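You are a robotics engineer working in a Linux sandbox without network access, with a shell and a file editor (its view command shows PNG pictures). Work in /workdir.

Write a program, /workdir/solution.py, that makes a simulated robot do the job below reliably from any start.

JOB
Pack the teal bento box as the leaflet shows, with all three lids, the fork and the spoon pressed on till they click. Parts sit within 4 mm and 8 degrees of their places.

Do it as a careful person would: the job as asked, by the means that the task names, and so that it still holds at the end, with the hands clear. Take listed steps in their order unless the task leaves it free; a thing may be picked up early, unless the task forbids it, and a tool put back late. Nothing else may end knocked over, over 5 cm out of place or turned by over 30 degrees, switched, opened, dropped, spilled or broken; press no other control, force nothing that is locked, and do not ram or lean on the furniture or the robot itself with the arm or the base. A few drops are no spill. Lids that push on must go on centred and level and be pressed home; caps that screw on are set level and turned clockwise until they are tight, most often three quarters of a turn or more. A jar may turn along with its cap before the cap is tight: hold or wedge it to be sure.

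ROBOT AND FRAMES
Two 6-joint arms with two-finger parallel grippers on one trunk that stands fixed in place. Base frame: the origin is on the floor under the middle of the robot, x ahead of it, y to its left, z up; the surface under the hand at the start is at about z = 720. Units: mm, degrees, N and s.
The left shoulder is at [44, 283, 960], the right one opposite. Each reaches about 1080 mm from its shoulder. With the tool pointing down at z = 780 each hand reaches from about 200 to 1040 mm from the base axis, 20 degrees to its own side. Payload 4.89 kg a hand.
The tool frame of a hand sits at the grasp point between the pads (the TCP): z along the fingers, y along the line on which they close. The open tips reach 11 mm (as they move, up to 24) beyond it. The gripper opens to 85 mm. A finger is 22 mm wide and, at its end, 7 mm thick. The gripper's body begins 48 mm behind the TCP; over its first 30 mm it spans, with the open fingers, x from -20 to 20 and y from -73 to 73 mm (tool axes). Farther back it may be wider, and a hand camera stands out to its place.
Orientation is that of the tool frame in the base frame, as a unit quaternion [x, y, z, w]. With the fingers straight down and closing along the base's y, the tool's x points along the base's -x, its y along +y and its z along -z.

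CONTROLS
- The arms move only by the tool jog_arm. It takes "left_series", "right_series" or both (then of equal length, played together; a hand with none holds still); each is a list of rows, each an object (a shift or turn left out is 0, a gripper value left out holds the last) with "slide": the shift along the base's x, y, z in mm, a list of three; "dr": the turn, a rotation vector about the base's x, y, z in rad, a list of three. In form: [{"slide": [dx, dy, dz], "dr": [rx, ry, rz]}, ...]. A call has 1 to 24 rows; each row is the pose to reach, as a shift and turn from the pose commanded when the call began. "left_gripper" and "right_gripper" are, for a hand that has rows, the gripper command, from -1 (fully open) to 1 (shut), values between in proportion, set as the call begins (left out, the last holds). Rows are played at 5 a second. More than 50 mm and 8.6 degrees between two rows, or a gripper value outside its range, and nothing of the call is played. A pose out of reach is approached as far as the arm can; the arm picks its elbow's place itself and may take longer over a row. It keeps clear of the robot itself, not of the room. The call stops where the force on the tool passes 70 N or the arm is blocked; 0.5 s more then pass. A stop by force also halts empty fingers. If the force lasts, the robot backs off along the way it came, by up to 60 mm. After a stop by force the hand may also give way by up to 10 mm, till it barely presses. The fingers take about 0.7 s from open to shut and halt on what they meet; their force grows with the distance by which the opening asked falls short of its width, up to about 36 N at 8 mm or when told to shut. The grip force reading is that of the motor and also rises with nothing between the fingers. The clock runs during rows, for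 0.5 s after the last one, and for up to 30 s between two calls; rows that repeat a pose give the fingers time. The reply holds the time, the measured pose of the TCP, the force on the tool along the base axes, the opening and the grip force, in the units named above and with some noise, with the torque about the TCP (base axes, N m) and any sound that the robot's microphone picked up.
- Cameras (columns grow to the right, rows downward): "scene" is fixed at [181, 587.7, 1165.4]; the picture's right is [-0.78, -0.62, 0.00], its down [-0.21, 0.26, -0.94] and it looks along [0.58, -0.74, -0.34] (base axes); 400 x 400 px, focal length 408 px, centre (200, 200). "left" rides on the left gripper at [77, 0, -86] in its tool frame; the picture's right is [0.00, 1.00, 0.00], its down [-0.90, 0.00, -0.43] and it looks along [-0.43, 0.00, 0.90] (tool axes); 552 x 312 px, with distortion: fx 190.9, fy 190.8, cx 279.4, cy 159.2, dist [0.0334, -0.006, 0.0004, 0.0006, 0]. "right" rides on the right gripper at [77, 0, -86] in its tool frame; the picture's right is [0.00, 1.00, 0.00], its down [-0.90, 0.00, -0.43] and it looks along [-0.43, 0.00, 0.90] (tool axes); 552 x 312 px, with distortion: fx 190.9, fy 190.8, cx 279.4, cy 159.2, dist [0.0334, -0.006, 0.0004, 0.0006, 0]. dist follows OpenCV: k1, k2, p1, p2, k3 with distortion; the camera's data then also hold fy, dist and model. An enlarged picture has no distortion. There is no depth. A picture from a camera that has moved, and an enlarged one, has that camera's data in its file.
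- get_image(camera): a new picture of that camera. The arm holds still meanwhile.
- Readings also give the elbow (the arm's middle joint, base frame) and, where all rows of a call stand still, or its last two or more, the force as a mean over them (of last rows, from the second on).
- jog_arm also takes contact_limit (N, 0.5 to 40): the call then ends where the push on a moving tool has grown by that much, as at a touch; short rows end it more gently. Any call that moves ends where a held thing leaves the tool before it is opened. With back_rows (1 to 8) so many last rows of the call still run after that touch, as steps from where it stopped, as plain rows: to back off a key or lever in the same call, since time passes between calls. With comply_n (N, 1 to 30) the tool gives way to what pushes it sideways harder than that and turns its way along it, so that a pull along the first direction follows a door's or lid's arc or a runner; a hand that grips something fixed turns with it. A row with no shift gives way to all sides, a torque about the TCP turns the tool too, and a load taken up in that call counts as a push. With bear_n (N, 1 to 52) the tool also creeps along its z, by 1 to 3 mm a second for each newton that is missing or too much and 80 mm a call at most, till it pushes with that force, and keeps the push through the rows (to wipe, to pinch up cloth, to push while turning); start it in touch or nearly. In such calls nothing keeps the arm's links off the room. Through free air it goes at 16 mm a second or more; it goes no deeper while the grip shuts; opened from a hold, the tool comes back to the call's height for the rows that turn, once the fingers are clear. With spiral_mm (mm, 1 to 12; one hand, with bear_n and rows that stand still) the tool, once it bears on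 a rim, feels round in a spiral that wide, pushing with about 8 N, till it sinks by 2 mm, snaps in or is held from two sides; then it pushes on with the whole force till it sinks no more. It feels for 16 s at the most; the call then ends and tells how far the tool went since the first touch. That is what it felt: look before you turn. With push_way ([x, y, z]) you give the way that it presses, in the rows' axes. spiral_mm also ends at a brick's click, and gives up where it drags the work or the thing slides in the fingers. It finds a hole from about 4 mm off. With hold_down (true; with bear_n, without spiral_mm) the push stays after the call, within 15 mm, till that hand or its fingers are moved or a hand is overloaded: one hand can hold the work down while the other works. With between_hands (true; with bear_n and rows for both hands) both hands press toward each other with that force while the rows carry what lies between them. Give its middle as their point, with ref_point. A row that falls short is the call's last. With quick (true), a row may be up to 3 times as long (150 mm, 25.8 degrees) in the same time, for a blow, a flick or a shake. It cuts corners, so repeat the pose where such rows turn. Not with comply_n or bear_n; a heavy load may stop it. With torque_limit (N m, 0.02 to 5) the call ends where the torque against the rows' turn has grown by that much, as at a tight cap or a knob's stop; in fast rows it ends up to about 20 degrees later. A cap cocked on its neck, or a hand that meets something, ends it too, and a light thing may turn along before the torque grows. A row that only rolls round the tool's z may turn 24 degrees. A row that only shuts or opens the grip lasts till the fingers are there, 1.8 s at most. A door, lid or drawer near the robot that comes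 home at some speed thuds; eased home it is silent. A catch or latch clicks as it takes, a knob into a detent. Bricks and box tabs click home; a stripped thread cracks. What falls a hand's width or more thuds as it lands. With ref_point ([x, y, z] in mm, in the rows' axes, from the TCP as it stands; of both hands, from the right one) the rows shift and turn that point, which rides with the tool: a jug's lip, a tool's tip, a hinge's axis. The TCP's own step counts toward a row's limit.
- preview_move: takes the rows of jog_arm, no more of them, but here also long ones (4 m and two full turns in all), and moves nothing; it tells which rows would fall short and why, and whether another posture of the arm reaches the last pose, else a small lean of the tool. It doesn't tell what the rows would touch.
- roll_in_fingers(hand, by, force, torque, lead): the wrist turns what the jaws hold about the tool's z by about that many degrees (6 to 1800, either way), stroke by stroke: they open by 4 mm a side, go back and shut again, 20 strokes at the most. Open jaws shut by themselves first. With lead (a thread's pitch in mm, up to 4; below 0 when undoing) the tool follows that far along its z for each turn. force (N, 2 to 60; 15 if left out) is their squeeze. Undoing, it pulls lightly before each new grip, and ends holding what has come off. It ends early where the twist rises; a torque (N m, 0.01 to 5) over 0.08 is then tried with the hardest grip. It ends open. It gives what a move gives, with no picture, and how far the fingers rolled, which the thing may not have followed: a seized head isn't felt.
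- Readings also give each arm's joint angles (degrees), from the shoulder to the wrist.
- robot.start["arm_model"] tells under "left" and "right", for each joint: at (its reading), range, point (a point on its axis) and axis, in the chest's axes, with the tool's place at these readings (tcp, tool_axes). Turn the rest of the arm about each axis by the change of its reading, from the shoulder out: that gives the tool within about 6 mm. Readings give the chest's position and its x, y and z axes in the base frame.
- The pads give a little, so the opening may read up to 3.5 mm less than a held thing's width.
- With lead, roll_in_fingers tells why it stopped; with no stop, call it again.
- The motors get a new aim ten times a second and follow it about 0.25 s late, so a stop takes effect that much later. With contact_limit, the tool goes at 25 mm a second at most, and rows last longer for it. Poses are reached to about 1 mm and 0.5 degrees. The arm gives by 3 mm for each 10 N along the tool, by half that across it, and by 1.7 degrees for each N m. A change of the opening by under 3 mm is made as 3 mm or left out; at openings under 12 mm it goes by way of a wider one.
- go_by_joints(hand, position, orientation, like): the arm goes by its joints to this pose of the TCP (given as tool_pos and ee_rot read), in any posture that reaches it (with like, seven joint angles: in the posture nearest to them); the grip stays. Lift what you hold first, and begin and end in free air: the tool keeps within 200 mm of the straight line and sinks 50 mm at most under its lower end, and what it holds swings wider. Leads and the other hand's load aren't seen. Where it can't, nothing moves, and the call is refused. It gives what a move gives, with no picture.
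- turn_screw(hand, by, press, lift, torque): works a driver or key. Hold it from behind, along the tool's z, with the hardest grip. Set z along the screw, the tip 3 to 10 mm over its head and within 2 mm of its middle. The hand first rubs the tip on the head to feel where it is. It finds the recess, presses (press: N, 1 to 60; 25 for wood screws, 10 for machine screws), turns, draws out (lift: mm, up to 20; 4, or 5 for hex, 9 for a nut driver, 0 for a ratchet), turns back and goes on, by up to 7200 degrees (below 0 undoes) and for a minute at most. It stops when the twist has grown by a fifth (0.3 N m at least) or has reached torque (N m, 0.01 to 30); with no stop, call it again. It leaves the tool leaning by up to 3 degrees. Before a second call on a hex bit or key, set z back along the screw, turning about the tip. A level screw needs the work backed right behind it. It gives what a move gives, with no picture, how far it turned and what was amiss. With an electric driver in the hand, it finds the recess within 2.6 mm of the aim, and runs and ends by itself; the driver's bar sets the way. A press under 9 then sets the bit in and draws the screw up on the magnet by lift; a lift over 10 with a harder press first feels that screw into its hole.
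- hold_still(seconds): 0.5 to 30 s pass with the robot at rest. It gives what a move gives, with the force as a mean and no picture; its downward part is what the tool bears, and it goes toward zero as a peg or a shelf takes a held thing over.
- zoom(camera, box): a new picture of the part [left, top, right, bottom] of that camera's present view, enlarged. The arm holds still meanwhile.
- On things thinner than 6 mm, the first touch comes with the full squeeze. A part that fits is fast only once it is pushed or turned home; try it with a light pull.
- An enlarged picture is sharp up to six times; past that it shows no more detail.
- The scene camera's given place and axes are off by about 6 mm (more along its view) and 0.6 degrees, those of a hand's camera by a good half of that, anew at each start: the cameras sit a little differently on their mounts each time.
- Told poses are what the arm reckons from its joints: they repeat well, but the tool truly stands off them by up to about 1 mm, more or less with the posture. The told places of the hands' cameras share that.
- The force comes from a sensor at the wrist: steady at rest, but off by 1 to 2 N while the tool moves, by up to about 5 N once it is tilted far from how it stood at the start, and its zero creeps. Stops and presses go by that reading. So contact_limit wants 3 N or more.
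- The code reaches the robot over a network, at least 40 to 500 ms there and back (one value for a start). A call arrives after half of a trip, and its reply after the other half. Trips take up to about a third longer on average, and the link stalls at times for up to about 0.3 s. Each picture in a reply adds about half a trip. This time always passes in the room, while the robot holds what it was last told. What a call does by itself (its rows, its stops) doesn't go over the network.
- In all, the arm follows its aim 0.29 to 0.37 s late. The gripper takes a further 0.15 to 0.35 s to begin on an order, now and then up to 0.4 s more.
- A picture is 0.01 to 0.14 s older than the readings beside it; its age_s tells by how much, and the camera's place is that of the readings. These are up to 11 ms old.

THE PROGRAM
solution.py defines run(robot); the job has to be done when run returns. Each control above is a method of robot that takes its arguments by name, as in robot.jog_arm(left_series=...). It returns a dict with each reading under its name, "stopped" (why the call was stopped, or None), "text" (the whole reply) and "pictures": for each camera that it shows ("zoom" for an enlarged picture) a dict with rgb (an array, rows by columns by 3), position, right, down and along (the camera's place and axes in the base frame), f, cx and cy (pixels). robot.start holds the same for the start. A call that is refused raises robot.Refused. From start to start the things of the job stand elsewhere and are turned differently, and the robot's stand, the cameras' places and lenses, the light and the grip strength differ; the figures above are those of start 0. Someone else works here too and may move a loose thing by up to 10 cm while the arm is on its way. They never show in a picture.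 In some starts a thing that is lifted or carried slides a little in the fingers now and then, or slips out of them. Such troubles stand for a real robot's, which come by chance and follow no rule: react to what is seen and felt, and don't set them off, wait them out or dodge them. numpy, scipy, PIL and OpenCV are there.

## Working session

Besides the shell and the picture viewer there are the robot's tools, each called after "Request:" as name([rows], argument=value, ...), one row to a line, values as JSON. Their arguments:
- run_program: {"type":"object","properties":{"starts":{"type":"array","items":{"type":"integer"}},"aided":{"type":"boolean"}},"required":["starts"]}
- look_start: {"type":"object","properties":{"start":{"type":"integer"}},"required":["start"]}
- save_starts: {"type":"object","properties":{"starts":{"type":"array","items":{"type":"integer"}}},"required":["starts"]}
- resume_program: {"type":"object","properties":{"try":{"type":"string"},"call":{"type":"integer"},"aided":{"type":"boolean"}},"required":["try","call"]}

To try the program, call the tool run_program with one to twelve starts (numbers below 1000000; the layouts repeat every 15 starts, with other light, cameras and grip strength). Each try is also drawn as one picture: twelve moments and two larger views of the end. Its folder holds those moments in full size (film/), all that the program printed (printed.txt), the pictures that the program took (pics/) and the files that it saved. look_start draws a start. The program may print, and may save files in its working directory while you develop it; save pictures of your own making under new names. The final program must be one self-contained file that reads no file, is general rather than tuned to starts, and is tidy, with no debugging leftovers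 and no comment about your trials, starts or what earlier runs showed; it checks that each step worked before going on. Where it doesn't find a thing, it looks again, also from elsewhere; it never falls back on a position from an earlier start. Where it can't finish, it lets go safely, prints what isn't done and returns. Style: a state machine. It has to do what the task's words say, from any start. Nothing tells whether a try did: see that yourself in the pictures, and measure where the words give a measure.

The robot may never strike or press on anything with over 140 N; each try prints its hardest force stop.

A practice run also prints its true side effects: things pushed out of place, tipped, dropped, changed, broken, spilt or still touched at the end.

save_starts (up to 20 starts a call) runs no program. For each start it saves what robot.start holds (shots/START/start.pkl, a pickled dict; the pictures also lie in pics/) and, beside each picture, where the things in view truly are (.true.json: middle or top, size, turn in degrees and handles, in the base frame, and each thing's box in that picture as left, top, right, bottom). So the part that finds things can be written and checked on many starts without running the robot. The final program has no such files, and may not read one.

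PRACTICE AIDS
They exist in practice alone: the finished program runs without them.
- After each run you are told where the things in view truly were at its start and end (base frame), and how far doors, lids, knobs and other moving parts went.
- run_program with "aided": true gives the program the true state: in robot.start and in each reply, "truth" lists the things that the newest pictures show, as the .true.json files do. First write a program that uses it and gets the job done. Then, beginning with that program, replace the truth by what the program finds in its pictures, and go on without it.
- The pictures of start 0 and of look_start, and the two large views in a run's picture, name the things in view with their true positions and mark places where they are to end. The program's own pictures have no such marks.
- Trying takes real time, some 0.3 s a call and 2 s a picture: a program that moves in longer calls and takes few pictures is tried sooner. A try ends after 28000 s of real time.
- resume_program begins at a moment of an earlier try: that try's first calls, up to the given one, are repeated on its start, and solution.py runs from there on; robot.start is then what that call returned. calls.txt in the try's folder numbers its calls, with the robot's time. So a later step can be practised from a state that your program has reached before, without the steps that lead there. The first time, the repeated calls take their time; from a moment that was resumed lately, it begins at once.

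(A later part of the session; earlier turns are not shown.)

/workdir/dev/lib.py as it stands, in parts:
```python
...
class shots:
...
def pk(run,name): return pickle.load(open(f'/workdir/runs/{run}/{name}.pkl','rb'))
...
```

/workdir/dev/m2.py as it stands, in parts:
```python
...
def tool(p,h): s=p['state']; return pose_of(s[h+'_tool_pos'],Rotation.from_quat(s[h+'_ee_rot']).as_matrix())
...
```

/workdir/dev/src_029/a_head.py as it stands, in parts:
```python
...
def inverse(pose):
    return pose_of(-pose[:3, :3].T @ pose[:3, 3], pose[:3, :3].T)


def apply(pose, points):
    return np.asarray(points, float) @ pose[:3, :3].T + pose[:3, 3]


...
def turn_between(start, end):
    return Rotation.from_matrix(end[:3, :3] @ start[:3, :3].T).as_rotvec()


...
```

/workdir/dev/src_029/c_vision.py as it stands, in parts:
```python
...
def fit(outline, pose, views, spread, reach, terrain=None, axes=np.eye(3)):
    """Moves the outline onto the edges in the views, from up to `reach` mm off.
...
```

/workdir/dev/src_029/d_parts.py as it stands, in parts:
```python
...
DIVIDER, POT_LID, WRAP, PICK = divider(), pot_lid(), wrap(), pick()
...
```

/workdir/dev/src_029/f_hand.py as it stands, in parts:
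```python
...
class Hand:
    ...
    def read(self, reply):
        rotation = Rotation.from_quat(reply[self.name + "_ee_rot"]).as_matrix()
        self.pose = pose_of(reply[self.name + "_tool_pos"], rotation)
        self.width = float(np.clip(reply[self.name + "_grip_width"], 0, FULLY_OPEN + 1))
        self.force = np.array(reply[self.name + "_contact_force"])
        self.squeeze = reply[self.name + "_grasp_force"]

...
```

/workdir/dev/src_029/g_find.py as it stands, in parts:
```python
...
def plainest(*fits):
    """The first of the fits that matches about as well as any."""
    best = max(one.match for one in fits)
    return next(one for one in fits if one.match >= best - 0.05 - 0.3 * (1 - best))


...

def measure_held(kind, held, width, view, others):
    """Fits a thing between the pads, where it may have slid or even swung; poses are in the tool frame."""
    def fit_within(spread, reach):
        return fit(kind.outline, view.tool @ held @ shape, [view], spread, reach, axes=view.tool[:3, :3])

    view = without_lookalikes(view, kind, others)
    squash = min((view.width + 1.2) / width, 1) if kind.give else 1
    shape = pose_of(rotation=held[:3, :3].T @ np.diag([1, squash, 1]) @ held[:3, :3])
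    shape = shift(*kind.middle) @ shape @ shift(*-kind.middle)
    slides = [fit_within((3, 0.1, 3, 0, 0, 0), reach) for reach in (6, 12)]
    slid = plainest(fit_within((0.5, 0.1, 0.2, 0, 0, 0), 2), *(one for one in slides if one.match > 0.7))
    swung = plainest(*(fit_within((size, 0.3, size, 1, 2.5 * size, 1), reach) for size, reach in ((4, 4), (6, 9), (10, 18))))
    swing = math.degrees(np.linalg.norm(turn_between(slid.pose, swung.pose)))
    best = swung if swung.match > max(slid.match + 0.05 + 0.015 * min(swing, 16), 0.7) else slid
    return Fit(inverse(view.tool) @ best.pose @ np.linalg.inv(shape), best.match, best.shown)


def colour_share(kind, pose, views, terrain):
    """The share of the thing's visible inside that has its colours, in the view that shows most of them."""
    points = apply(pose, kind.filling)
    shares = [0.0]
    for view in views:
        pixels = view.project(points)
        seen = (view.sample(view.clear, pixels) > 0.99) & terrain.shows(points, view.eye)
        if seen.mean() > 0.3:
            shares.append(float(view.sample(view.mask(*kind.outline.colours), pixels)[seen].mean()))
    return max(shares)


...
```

```bash
cd /workdir && cat > dev/t15.py <<'E'
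import sys; sys.path.insert(0,'/workdir/dev')
from lib import *
# held picks: compare hypotheses
for d in sorted(sum((glob.glob('/workdir/runs/'+p) for p in sys.argv[1:]),[])):
    run=d.split('/')[-1]
    try: F=pk(run,'fits'); V=shots(run)
    except Exception as e: continue
    seen=set()
    for n,f in enumerate(F):
        if f['kind']!='PICK' or f['state']!='carry' or f['views'][0] in seen: continue
        seen.add(f['views'][0]); v=V[f['views'][0]]; held=inverse(v.tool)@f['start']
        ms=[x['match'] for x in F[n:n+6]]
        r=measure_held(PICK,held,12.7,v,[])
        a=fit(PICK.outline,v.tool@held,[v],(0.7,0.7,0.5,3,0,3),3,axes=v.tool[:3,:3]); ap=inverse(v.tool)@a.pose
        print(run[:3],run[9:],n,f['views'][0],' '.join('%.0f'%(100*m) for m in ms),'| %.2f'%r.match,'tip',(r.pose-held)[:3,3].round(1),'| askew %.2f'%a.match,(ap-held)[:3,3].round(1),(apply(ap,(0,0,28))-apply(held,(0,0,28))).round(1))
E
python dev/t15.py '029_*' '028_*' '024_*'
```

```text
024 111 278 105 94 94 94 94 94 94 | 0.94 tip [-0.1 -0.  -0. ] | askew 0.92 [-0.1 -0.2 -0. ] [-0.1  0.  -0. ]
024 111 297 110 100 100 100 100 100 100 | 1.00 tip [-0.2 -0.  -0. ] | askew 1.00 [-0.  -0.3 -0. ] [-0.3 -0.3 -0. ]
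024 111 309 113 83 83 83 87 83 13 | 0.65 tip [-0.4 -0.  -0.1] | askew 0.67 [-0.6 -0.3 -0.2] [-0.6 -0.1 -0.2]
024 126 220 82 78 76 100 79 86 86 | 1.00 tip [-0.4 -0.  -0.1] | askew 1.00 [-0.5 -0.1 -0.2] [-0.5  0.  -0.2]
024 126 311 115 99 99 99 99 100 100 | 0.99 tip [-0.5 -0.  -0. ] | askew 0.99 [-0.2 -0.3 -0. ] [-0.8 -0.3  0.1]
024 126 323 118 35 35 0 35 0 13 | 0.71 tip [ 1.3 -0.1  2.2] | askew 0.60 [-0.1 -0.4 -0. ] [-0.1 -0.  -0. ]
024 126 329 119 68 66 71 78 80 87 | 0.71 tip [ 0.1 -0.   0. ] | askew 0.74 [ 0.1 -0.4  0. ] [ 0.1 -0.2  0. ]
024 152 250 87 94 94 62 94 94 94 | 0.94 tip [-1.2 -0.  -1.2] | askew 0.68 [-0.6 -0.1 -0.2] [-0.6 -0.1 -0.2]
024 152 410 140 100 100 98 100 100 100 | 0.98 tip [0.1 0.1 0. ] | askew 1.00 [ 0.1  0.5 -0. ] [ 0.1  0.2 -0. ]
024 152 422 143 50 50 50 50 50 50 | 0.66 tip [-0.4  0.  -0.1] | askew 0.71 [-0.6 -0.  -0.2] [-0.6  0.5 -0.2]
024 152 428 144 100 98 95 100 89 95 | 0.95 tip [-0.5 -0.  -0.1] | askew 0.97 [-0.7 -0.  -0.3] [-0.7  0.  -0.3]
024 167 201 75 85 87 49 95 95 95 | 0.95 tip [-2.6  0.  -1.6] | askew 0.51 [-0.1  0.  -0. ] [-0.1  0.  -0. ]
024 167 208 76 87 87 87 89 87 87 | 0.87 tip [-0.2 -0.  -0. ] | askew 0.89 [-0.2  0.  -0.1] [-0.2 -0.1 -0.1]
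024 167 215 77 93 93 93 93 95 95 | 0.93 tip [-0.1  0.  -0. ] | askew 0.93 [-0.1  0.  -0. ] [-0.1 -0.  -0. ]
024 167 222 78 98 98 98 98 98 98 | 0.98 tip [-0. -0. -0.] | askew 0.98 [-0.1 -0.  -0. ] [-0.1 -0.1 -0. ]
024 167 267 89 92 92 97 100 100 100 | 0.97 tip [-0.3 -0.  -0. ] | askew 0.97 [-0.4 -0.2 -0.1] [-0.4 -0.1 -0.1]
024 167 279 92 92 92 92 92 92 92 | 0.92 tip [-0.3  0.  -0. ] | askew 0.92 [-0.3  0.1 -0.1] [-0.3  0.1 -0.1]
024 167 345 113 99 99 99 99 99 99 | 0.99 tip [-0. -0. -0.] | askew 0.99 [ 0.1 -0.1  0. ] [-0.  -0.1 -0.2]
024 167 357 116 55 55 55 55 55 55 | 0.77 tip [-0.5 -0.  -0.1] | askew 0.77 [-0.6 -0.1 -0.2] [-0.6  0.1 -0.2]
024 167 363 117 100 100 100 100 100 100 | 1.00 tip [-0.3 -0.  -0. ] | askew 1.00 [-0.5 -0.1 -0.2] [-0.5  0.1 -0.2]
024 37 304 94 100 100 100 100 100 100 | 1.00 tip [-0. -0. -0.] | askew 1.00 [-0.  -0.  -0.1] [-0.   0.  -0.1]
024 37 316 97 100 100 100 100 100 100 | 1.00 tip [-0.3  0.1 -0. ] | askew 1.00 [-0.3  0.3 -0.2] [-0.3  0.2 -0.2]
024 37 335 102 99 99 99 99 100 100 | 0.99 tip [-0.2 -0.  -0. ] | askew 1.00 [ 0.1 -0.4  0. ] [-0.4 -0.4  0. ]
024 37 347 105 90 90 86 100 100 4 | 0.71 tip [-0.4 -0.  -0.1] | askew 0.71 [-0.6 -0.1 -0.3] [-0.6 -0.  -0.3]
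024 39 322 110 90 90 62 94 88 96 | 0.90 tip [-1.1  0.  -0.6] | askew 0.96 [-0.9  0.1 -0.4] [-0.9  0.1 -0.4]
024 39 341 115 70 70 75 75 75 75 | 0.46 tip [-0.2  0.  -0. ] | askew 0.65 [-0.2  0.6 -0.1] [-0.2  0.4 -0.1]
024 40 207 76 100 100 56 100 100 6 | 1.00 tip [-2.1  0.  -1.1] | askew 0.62 [-0.1  0.1 -0. ] [-0.1  0.3 -0. ]
024 40 226 81 80 80 80 80 80 80 | 0.80 tip [-0.3  0.  -0. ] | askew 0.84 [-0.4  0.1 -0.1] [-0.4  0.3 -0.1]
024 41 221 82 100 100 100 100 100 100 | 1.00 tip [ 0.1 -0.   0. ] | askew 1.00 [ 0.1 -0.1  0. ] [ 0.1 -0.1  0. ]
024 41 233 85 98 98 96 98 98 98 | 0.96 tip [-0.2  0.1 -0. ] | askew 0.98 [-0.2  0.4 -0.1] [-0.2  0.3 -0.1]
024 41 252 90 100 100 100 100 100 100 | 1.00 tip [0.3 0.  0. ] | askew 1.00 [0.3 0.2 0.1] [0.3 0.1 0.1]
024 41 264 93 50 50 50 50 50 50 | 0.70 tip [-0.4 -0.  -0.1] | askew 0.70 [-0.5 -0.3 -0.2] [-0.5 -0.2 -0.2]
024 41 270 94 100 100 95 100 100 100 | 1.00 tip [-0.5 -0.  -0.4] | askew 1.00 [-0.4 -0.2 -0.2] [-0.4 -0.3 -0.2]
024 42 201 75 100 100 100 100 100 100 | 1.00 tip [-0.3 -0.1 -0. ] | askew 1.00 [-0.2 -0.4 -0.2] [-0.2 -0.1 -0.2]
024 42 213 78 96 96 96 96 96 96 | 0.96 tip [-0.3 -0.  -0. ] | askew 0.96 [-0.3  0.  -0.1] [-0.3 -0.  -0.1]
024 42 275 93 91 91 94 100 99 99 | 0.94 tip [-0.6 -0.  -0.1] | askew 1.00 [ 0.  -0.2 -0. ] [-0.8 -0.2 -0.7]
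024 42 287 96 50 50 50 50 50 50 | 0.69 tip [-0.4 -0.  -0.1] | askew 0.73 [-0.5 -0.2 -0.2] [-0.5  0.  -0.2]
024 42 293 97 100 100 100 100 100 100 | 1.00 tip [-0.3 -0.  -0. ] | askew 1.00 [-0.5 -0.2 -0.2] [-0.5 -0.  -0.2]
024 44 296 108 100 100 100 100 100 100 | 1.00 tip [-0.4 -0.1 -0. ] | askew 1.00 [-0.4 -0.2 -0.2] [-0.4 -0.2 -0.2]
024 44 315 113 100 100 100 100 100 100 | 1.00 tip [ 0. -0.  0.] | askew 1.00 [ 0.1 -0.2  0.1] [-0.1 -0.2  0.1]
024 44 327 116 50 50 50 50 50 50 | 0.66 tip [-0.4  0.  -0.1] | askew 0.67 [-0.5  0.1 -0.2] [-0.5 -0.1 -0.2]
024 44 333 117 100 100 100 100 100 100 | 1.00 tip [-0.3 -0.  -0. ] | askew 1.00 [-0.4  0.  -0.2] [-0.4 -0.1 -0.2]
024 54 219 79 100 100 100 100 100 100 | 1.00 tip [-0.4  0.1 -0.1] | askew 1.00 [-0.5  0.2 -0.2] [-0.5  0.2 -0.2]
024 54 238 84 75 75 80 70 75 75 | 0.66 tip [-0.5  0.  -0.1] | askew 0.68 [-0.6  0.1 -0.3] [-0.6  0.1 -0.3]
024 59 214 87 100 100 100 100 100 100 | 1.00 tip [-0.  -0.1 -0. ] | askew 1.00 [-0.  -0.3 -0. ] [-0.  -0.2 -0. ]
024 59 233 92 99 99 100 100 100 100 | 1.00 tip [-0.1 -0.  -0. ] | askew 1.00 [ 0.  -0.1  0. ] [-0.1 -0.1 -0.1]
024 59 245 95 55 55 55 55 55 55 | 0.64 tip [-0.4 -0.  -0.1] | askew 0.66 [-0.7 -0.2 -0.3] [-0.7 -0.1 -0.3]
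024 59 251 96 100 100 85 100 100 100 | 1.00 tip [-0.9 -0.  -0.3] | askew 1.00 [-0.6 -0.2 -0.3] [-0.6 -0.2 -0.3]
028 207 392 131 100 100 100 100 100 100 | 1.00 tip [-0.1  0.  -0. ] | askew 1.00 [-0.1  0.  -0.1] [-0.1 -0.1 -0.1]
028 207 428 144 100 100 100 98 100 100 | 1.00 tip [ 0.  0. -0.] | askew 0.98 [ 0.   0.2 -0. ] [ 0.   0.2 -0. ]
028 207 447 149 99 99 99 99 99 100 | 0.99 tip [-0.4 -0.  -0. ] | askew 0.99 [-0.1 -0.3 -0. ] [-0.5 -0.3 -0.1]
028 207 459 152 100 100 100 100 100 7 | 0.90 tip [-0.4 -0.  -0. ] | askew 0.88 [-0.4 -0.2 -0.2] [-0.4 -0.  -0.2]
028 210 347 120 100 100 100 100 100 100 | 1.00 tip [-0.2  0.1 -0. ] | askew 1.00 [-0.2  0.3 -0.1] [-0.2  0.2 -0.1]
028 210 359 123 96 96 98 96 96 96 | 0.98 tip [-0.4 -0.  -0. ] | askew 0.98 [-0.5 -0.1 -0.2] [-0.5 -0.  -0.2]
028 210 378 128 100 100 100 100 100 100 | 1.00 tip [-0.3 -0.  -0. ] | askew 1.00 [-0.3 -0.1 -0.1] [-0.3 -0.2 -0.1]
028 210 390 131 96 96 100 100 100 72 | 0.80 tip [0.1 0.  0. ] | askew 0.80 [0.1 0.1 0.1] [0.1 0.3 0.1]
028 212 388 138 89 89 89 89 89 88 | 0.89 tip [-0.1 -0.  -0. ] | askew 0.90 [-0.2 -0.1 -0.1] [-0.2 -0.  -0.1]
028 212 425 145 100 100 100 100 100 100 | 1.00 tip [-0.2  0.  -0. ] | askew 1.00 [-0.2 -0.  -0. ] [-0.1 -0.  -0. ]
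028 218 485 183 91 91 88 89 94 100 | 0.88 tip [0.2 0.  0. ] | askew 0.88 [0.2 0.  0.1] [0.2 0.2 0.1]
028 218 504 188 100 100 100 100 100 100 | 1.00 tip [-0.2 -0.  -0. ] | askew 1.00 [-0.2 -0.1 -0. ] [-0.2 -0.1 -0. ]
028 218 551 207 40 40 35 40 40 45 | 0.46 tip [-0.2  0.  -0. ] | askew 0.52 [-0.3  0.2 -0.1] [-0.3  0.2 -0.1]
028 218 557 208 100 100 100 100 100 100 | 1.00 tip [-0.3  0.  -0. ] | askew 1.00 [-0.3  0.2 -0.1] [-0.3  0.2 -0.1]
028 219 486 205 98 98 98 95 94 94 | 0.98 tip [-0.3 -0.  -0. ] | askew 1.00 [-0.3 -0.1 -0.1] [-0.3 -0.2 -0.1]
028 219 505 210 87 87 65 100 100 100 | 1.00 tip [-0.2  0.4 -1.3] | askew 0.85 [-0.9  0.5 -0.3] [-0.9  0.3 -0.3]
028 219 552 229 25 25 0 25 25 25 | 0.79 tip [-2.2  0.   4.8] | askew 0.60 [-0.1  0.  -0.1] [-0.1 -0.1 -0.1]
028 219 558 230 89 87 79 100 100 95 | 0.89 tip [0.8 0.  1.5] | askew 0.77 [0.1 0.  0.1] [0.1 0.1 0.1]
028 220 532 200 100 100 94 98 98 100 | 1.00 tip [ 0.   0.  -0.7] | askew 0.92 [-0.2  0.2 -0.1] [-0.2  0.2 -0.1]
028 220 598 221 78 78 52 100 100 100 | 1.00 tip [-0.5 -0.3 -0.1] | askew 0.72 [-0.6 -0.4 -0.2] [-0.6 -0.6 -0.2]
028 220 610 224 55 55 55 55 55 55 | 0.74 tip [-0.4  0.3 -0.3] | askew 0.76 [-0.4  0.6 -0.1] [-0.4  0.5 -0.1]
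028 220 616 225 92 95 92 100 100 100 | 1.00 tip [-0.4  0.3 -0.4] | askew 1.00 [-0.3  0.5 -0.1] [-0.3  0.3 -0.1]
028 221 414 172 100 100 100 100 100 100 | 1.00 tip [0. 0. 0.] | askew 1.00 [-0.   0.2  0. ] [-0.   0.2  0. ]
028 221 426 175 100 100 100 100 100 100 | 1.00 tip [-0.4 -0.1 -0.1] | askew 1.00 [-0.5 -0.4 -0.2] [-0.5 -0.2 -0.2]
028 221 445 180 100 100 100 100 100 100 | 1.00 tip [-0.3 -0.  -0. ] | askew 1.00 [-0.3 -0.3 -0.1] [-0.3 -0.  -0.1]
028 221 504 199 100 100 100 100 100 100 | 1.00 tip [-0. -0.  0.] | askew 1.00 [-0. -0.  0.] [-0. -0.  0.]
028 221 516 202 90 90 90 91 46 13 | 0.94 tip [-0.2  0.3 -0.3] | askew 0.92 [-0.3  0.6 -0.1] [-0.3  0.3 -0.1]
028 222 496 260 100 100 100 100 100 100 | 1.00 tip [-0.2 -0.  -0. ] | askew 1.00 [-0.2  0.  -0.1] [-0.2 -0.1 -0.1]
028 222 535 273 98 98 100 100 100 100 | 1.00 tip [-0.3  0.  -0. ] | askew 0.98 [-0.3 -0.  -0.1] [-0.3  0.1 -0.1]
028 222 612 292 55 55 55 55 55 55 | 0.86 tip [-0.4  0.  -0. ] | askew 0.86 [-0.4 -0.  -0.2] [-0.4  0.3 -0.2]
028 222 618 293 100 100 98 100 100 100 | 0.98 tip [-0.3 -0.  -0. ] | askew 1.00 [-0.3 -0.1 -0.1] [-0.3  0.  -0.1]
029 224 258 96 98 98 79 98 98 98 | 0.98 tip [-0.3  0.  -1.1] | askew 0.98 [-0.7  0.1 -0.3] [-0.7  0.  -0.3]
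029 224 307 103 99 99 99 100 100 100 | 0.99 tip [0.1 0.  0. ] | askew 1.00 [ 0.3 -0.   0.1] [ 0.  -0.  -0.2]
029 224 319 106 50 50 50 50 50 50 | 0.71 tip [-0.2 -0.  -0. ] | askew 0.72 [-0.2 -0.1 -0.1] [-0.2  0.2 -0.1]
029 224 325 107 100 100 100 100 100 100 | 1.00 tip [-0.2 -0.  -0. ] | askew 1.00 [-0.2 -0.1 -0.1] [-0.2  0.1 -0.1]
029 225 221 107 100 100 100 100 100 100 | 1.00 tip [ 0.  -0.1 -0. ] | askew 1.00 [ 0.1 -0.3 -0. ] [ 0.1 -0.  -0. ]
029 225 233 110 98 98 78 98 98 98 | 0.98 tip [-0.7 -0.  -0.6] | askew 0.98 [-0.7 -0.1 -0.3] [-0.7 -0.  -0.3]
029 225 252 115 100 100 100 100 100 100 | 1.00 tip [-0.2 -0.  -0. ] | askew 1.00 [-0.3 -0.2 -0.1] [-0.3 -0.2 -0.1]
029 225 264 118 50 50 50 55 55 45 | 0.82 tip [-0.2  0.2  1. ] | askew 0.78 [0.4 0.3 0.2] [0.4 0.7 0.2]
029 225 270 119 100 100 98 100 100 100 | 0.97 tip [0.3 0.  0. ] | askew 1.00 [0.4 0.3 0.2] [0.4 0.3 0.2]
029 226 304 113 76 76 70 77 63 90 | 0.70 tip [ 0.3 -0.   0. ] | askew 0.76 [ 0.3 -0.   0.1] [ 0.3 -0.4  0.1]
029 226 310 114 93 93 75 96 96 96 | 0.92 tip [ 1.5 -0.   1.8] | askew 0.78 [-0.1 -0.1  0. ] [-0.1 -0.3  0. ]
029 226 403 139 100 100 100 100 100 100 | 1.00 tip [-0.2 -0.1 -0. ] | askew 1.00 [-0.1 -0.5 -0.1] [-0.1 -0.3 -0.1]
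029 226 415 142 100 100 52 91 95 100 | 0.82 tip [0.4 0.  1.1] | askew 0.84 [0.7 0.2 0.3] [0.7 0.4 0.3]
029 227 226 87 96 96 96 96 94 94 | 0.96 tip [0.1 0.  0. ] | askew 0.96 [0.1 0.  0. ] [0.1 0.2 0. ]
029 227 275 94 99 99 99 100 100 100 | 0.99 tip [-0.1 -0.  -0. ] | askew 1.00 [ 0.2 -0.1  0.1] [-0.3 -0.1 -0.2]
029 227 287 97 20 10 30 10 10 10 | 0.46 tip [-0.3 -0.  -0. ] | askew 0.48 [-0.4 -0.  -0.2] [-0.4 -0.2 -0.2]
029 227 293 98 92 100 74 80 90 80 | 1.00 tip [-2.  -0.  -1.3] | askew 0.77 [-0.4 -0.1 -0.1] [-0.4 -0.2 -0.1]
029 228 195 73 100 100 100 100 100 100 | 1.00 tip [-0.2  0.  -0. ] | askew 1.00 [-0.2  0.  -0.1] [-0.2  0.  -0.1]
029 228 214 78 55 55 55 50 50 14 | 0.69 tip [ 0.3 -0.   0. ] | askew 0.69 [ 0.3 -0.2  0.1] [0.3 0.4 0.1]
029 228 220 79 95 95 90 95 95 95 | 0.90 tip [ 0.3 -0.   0. ] | askew 0.95 [ 0.4 -0.2  0.1] [ 0.4 -0.   0.1]
029 229 297 109 100 100 100 100 100 100 | 1.00 tip [-0.3  0.1 -0. ] | askew 1.00 [-0.3  0.4 -0.2] [-0.3  0.3 -0.2]
029 229 309 112 100 100 100 100 100 100 | 1.00 tip [-0.4 -0.  -0.1] | askew 1.00 [-0.5 -0.1 -0.2] [-0.5 -0.  -0.2]
029 229 346 119 99 100 100 100 100 100 | 1.00 tip [-0.5 -0.  -0.1] | askew 1.00 [-0.5 -0.1 -0.2] [-0.4 -0.1 -0.1]
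029 229 358 122 88 88 88 88 88 14 | 0.78 tip [-0.2 -0.  -0. ] | askew 0.78 [-0.2 -0.2 -0. ] [-0.2 -0.1 -0. ]
029 230 266 100 94 94 60 94 94 94 | 0.94 tip [-1.6 -0.  -1.4] | askew 0.62 [-0.5 -0.1 -0.2] [-0.5  0.1 -0.2]
029 230 285 105 95 95 68 100 100 100 | 0.95 tip [-1.1  0.  -0.4] | askew 1.00 [-0.8  0.3 -0.3] [-0.8  0.1 -0.3]
029 230 297 108 55 55 55 55 55 55 | 0.70 tip [-0.5 -0.  -0.1] | askew 0.72 [-0.6 -0.1 -0.2] [-0.6 -0.  -0.2]
029 230 303 109 100 100 100 100 100 100 | 1.00 tip [-0.3 -0.  -0. ] | askew 1.00 [-0.4 -0.1 -0.2] [-0.4 -0.1 -0.2]
029 231 306 96 98 98 98 98 98 98 | 0.98 tip [-0.1  0.  -0. ] | askew 0.98 [-0.2  0.1 -0. ] [-0.2 -0.  -0. ]
029 231 343 103 98 98 98 99 100 100 | 0.98 tip [ 0.3 -0.   0. ] | askew 1.00 [ 0.5 -0.4  0.2] [ 0.  -0.4  0.1]
029 231 355 106 50 50 50 50 50 50 | 0.79 tip [-0.4 -0.  -0.1] | askew 0.77 [-0.6 -0.2 -0.3] [-0.6 -0.2 -0.3]
029 231 361 107 100 100 89 100 100 100 | 1.00 tip [-0.2 -0.  -1. ] | askew 1.00 [-0.5 -0.2 -0.2] [-0.5 -0.2 -0.2]
029 232 234 84 98 98 98 100 100 100 | 0.98 tip [-0.1 -0.1 -0. ] | askew 1.00 [-0.  -0.4 -0.1] [-0.  -0.1 -0.1]
029 232 246 87 100 100 96 100 100 100 | 0.96 tip [-0.4  0.  -0.1] | askew 1.00 [-0.6  0.1 -0.3] [-0.6  0.2 -0.3]
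029 232 265 92 100 100 95 100 100 100 | 0.95 tip [-0.4  0.  -0.1] | askew 1.00 [-0.5  0.1 -0.3] [-0.5 -0.1 -0.3]
029 232 277 95 40 40 0 40 40 25 | 0.76 tip [-1.6  0.   2. ] | askew 0.56 [0.2 0.  0.1] [0.2 0.2 0.1]
029 232 283 96 79 79 77 90 90 88 | 0.77 tip [-0.1 -0.  -0. ] | askew 0.77 [-0.2 -0.1 -0.1] [-0.2 -0.1 -0.1]
029 233 201 75 94 94 63 100 100 98 | 0.94 tip [ 1.9 -0.1 -0.2] | askew 0.98 [ 0.8 -0.5  0.3] [ 0.8 -0.2  0.3]
029 233 220 80 100 100 100 100 100 100 | 1.00 tip [-0.3  0.  -0. ] | askew 1.00 [-0.4  0.1 -0.1] [-0.4  0.2 -0.1]
029 233 232 83 50 50 10 50 50 50 | 0.55 tip [-0.3  0.  -0. ] | askew 0.57 [-0.5  0.  -0.2] [-0.5  0.  -0.2]
029 233 238 84 100 100 100 100 100 100 | 1.00 tip [-0.2  0.  -0. ] | askew 1.00 [-0.3 -0.  -0.1] [-0.3  0.1 -0.1]
029 234 227 86 22 22 0 54 54 72 | 0.72 tip [10.6  0.3 -9.4] | askew 0.64 [0.5 1.  0.2] [0.5 1.1 0.2]
029 234 234 87 57 57 64 57 62 57 | 0.64 tip [ 0.  0. -0.] | askew 0.59 [0.2 0.3 0.1] [0.2 0.1 0.1]
029 234 240 88 70 70 70 72 73 83 | 0.70 tip [-0.1  0.  -0. ] | askew 0.72 [-0.1  0.2 -0. ] [-0.1  0.  -0. ]
029 234 247 89 60 60 64 60 73 63 | 0.64 tip [0. 0. 0.] | askew 0.57 [0.1 0.2 0. ] [ 0.1 -0.1  0. ]
029 234 253 90 76 76 75 76 75 92 | 0.75 tip [-0.  0. -0.] | askew 0.75 [-0.   0.2 -0. ] [-0.1 -0.1 -0. ]
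029 234 260 91 73 73 62 72 73 75 | 0.72 tip [0.4 0.  1.2] | askew 0.63 [0.4 0.1 0.2] [ 0.4 -0.1  0.2]
029 234 318 114 100 100 100 100 100 100 | 1.00 tip [-0.2  0.  -0. ] | askew 1.00 [-0.2  0.2 -0.1] [-0.2  0.  -0.1]
029 234 337 119 100 100 100 100 100 100 | 1.00 tip [-0.1 -0.1 -0. ] | askew 1.00 [-0.1 -0.3 -0.1] [-0.1 -0.1 -0.1]
029 234 349 122 90 95 90 90 95 9 | 0.82 tip [ 0.  0. -0.] | askew 0.80 [ 0.  0. -0.] [ 0.   0.2 -0. ]
029 235 207 77 96 96 96 96 96 96 | 0.96 tip [-0.1 -0.  -0. ] | askew 0.96 [-0.1 -0.1 -0. ] [-0.1  0.  -0. ]
029 235 226 82 100 100 100 100 100 100 | 1.00 tip [-0.4 -0.  -0.1] | askew 1.00 [-0.5 -0.1 -0.2] [-0.5 -0.2 -0.2]
```

```bash
cd /workdir && python - <<'E'
import sys; sys.path.insert(0,'/workdir/dev'); from ed import *
sub('src/g_find.py','''    slid = plainest(fit_within((0.5, 0.1, 0.2, 0, 0, 0), 2), *(one for one in slides if one.match > 0.7))
''','''    askew = fit_within((0.7, 0.7, 0.5, 2, 0, 2), 3)
    slid = plainest(fit_within((0.5, 0.1, 0.2, 0, 0, 0), 2), *(one for one in slides if one.match > 0.7), askew)
''')
E
cat > dev/t15.py <<'E'
import sys; sys.path.insert(0,'/workdir/dev')
from lib import *
new=measure_held
src=open('/workdir/dev/src_029/g_find.py').read(); i=src.index('def measure_held'); exec(src[i:src.index('def colour_share')]); old=measure_held
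N=0
for d in sorted(sum((glob.glob('/workdir/runs/'+p) for p in sys.argv[1:]),[])):
    run=d.split('/')[-1]
    try: F=pk(run,'fits'); V=shots(run)
    except Exception as e: continue
    seen=set()
    for n,f in enumerate(F):
        if f['kind']=='BOX' or f['state']!='carry' or f['views'][0] in seen: continue
        k=globals()[f['kind']]; seen.add(f['views'][0])
        if k.give: continue
        v=V[f['views'][0]]; held=inverse(v.tool)@f['start']; N+=1
        a,b=old(k,held,10,v,[]),new(k,held,10,v,[])
        if not np.allclose(a.pose,b.pose,atol=.05):
            print(run[:3],run[9:],f['kind'],n,'old %.2f'%a.match,(a.pose-held)[:3,3].round(1),'new %.2f'%b.match,(b.pose-held)[:3,3].round(1),np.degrees(turn_between(held,b.pose)).round(1))
print(N)
E
ls dev/src_029 | head -3; time python dev/t15.py '029_*'
```

```text
a_head.py
b_robot.py
c_vision.py
029 224 DIVIDER 7 old 1.00 [-0.3  0.2 -0.1] new 1.00 [-0.1  0.3 -0. ] [-0.4  0.   0.5]
029 224 DIVIDER 25 old 1.00 [-0.4  0.2 -0.2] new 1.00 [-0.1  0.4 -0. ] [-0.4  0.   0.4]
029 224 SPOON 421 old 0.98 [ 0.2  0.1 -1.2] new 0.93 [-0.1  0.3 -0.3] [ 0.1 -0.   0.5]
029 225 POT_LID 99 old 0.99 [-0.2 -0.2 -0.7] new 0.99 [-0.2 -0.3 -0.7] [ 2.  -0.  -0.6]
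029 228 POT_LID 79 old 0.98 [-0.8  0.4 -1.7] new 0.98 [-1.2  0.5 -1.1] [-2.7 -0.   0.1]
029 232 DIVIDER 7 old 1.00 [-0.1 -0.   0. ] new 1.00 [-0.2 -0.  -0. ] [-0.1  0.  -0.7]
029 233 DIVIDER 25 old 1.00 [-0.7  0.1 -0.3] new 1.00 [-0.2  0.2 -0. ] [0.2 0.  0.3]
029 234 PICK 227 old 0.72 [10.6  0.3 -9.4] new 0.65 [0.5 1.  0.2] [ 0.1  0.  -0.1]
029 234 ICE_PACK 420 old 0.99 [-0.3  0.3 -0.3] new 1.00 [-0.5  0.4 -0.1] [-0.5  0.  -0.1]
029 235 DIVIDER 25 old 1.00 [-0.1  0.1 -0.1] new 1.00 [0.1 0.2 0. ] [-0.2 -0.   0.5]
184
real	0m34.004s
user	0m33.775s
sys	0m0.295s
```

```bash
cd /workdir && python - <<'E'
import sys; sys.path.insert(0,'/workdir/dev'); from ed import *
sub('src/g_find.py','(0.7, 0.7, 0.5, 2, 0, 2)','(0.7, 0.7, 0.5, 1, 0, 1)')
E
python dev/t15.py 029_start234; cat dev/x_drop.py; dev/build.sh dev/x_drop.py
```

```text
029 234 PICK 227 old 0.72 [10.6  0.3 -9.4] new 0.64 [0.5 1.  0.2] [ 0.1  0.  -0.1]
029 234 ICE_PACK 420 old 0.99 [-0.3  0.3 -0.3] new 1.00 [-0.5  0.4 -0.1] [-0.5  0.  -0.1]
21
# ---- injected drops (development only) ----
import os as _os
_rng=np.random.default_rng(int(_os.getcwd().split('start')[-1]) if 'start' in _os.getcwd() else 0)
_P_DROP=0.4
_plan={s.name:(_rng.uniform(0.15,1.0) if _rng.random()<_P_DROP else None) for s in leaflet_steps()}
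if 'start' in _os.getcwd() and int(_os.getcwd().split('start')[-1])>216:
    _plan={s.name:(_rng.uniform(0.1,0.9)**2 if _rng.random()<(0.8 if s.kind is DIVIDER else 0.45) else None) for s in leaflet_steps()}
_carry=Packer.carry; _play=Hand.play
def _dcarry(self):
    if _plan.get(self.step.name) and self.thing.kind is self.step.kind and not self.move.staged: _S['drop']=_plan.pop(self.step.name)
    return _carry(self)
_dcarry.__name__='carry'; Packer.carry=_dcarry
def _dplay(self,poses,opening=None,**o):
    f=_S.pop('drop',None)
    if f is None or not self.held: return _play(self,poses,opening,**o)
    k=max(1,min(int(round(f*len(poses))),len(poses)-1)); w=self.width
    _play(self,poses[:k]); z=apply(self.pose@self.held.pose,self.held.kind.middle)
    _p('  INJECT',self.held.kind.name,'f %.2f'%f,z,'box',apply(inverse(_S['packer'].box),z))
    _play(self,(poses[k:k+3]+[poses[-1]]*0)+[poses[min(k+2,len(poses)-1)]]*2,jaw_opening(w+12))
    return 'injected: the held thing left the tool'
Hand.play=_dplay
def _stop(self,name):
    return self.troubles>=25 or (self.step is not None and self.step.tries>=16) or self.robot.n>1200
_S['stop']=_stop
2525 solution.py
```

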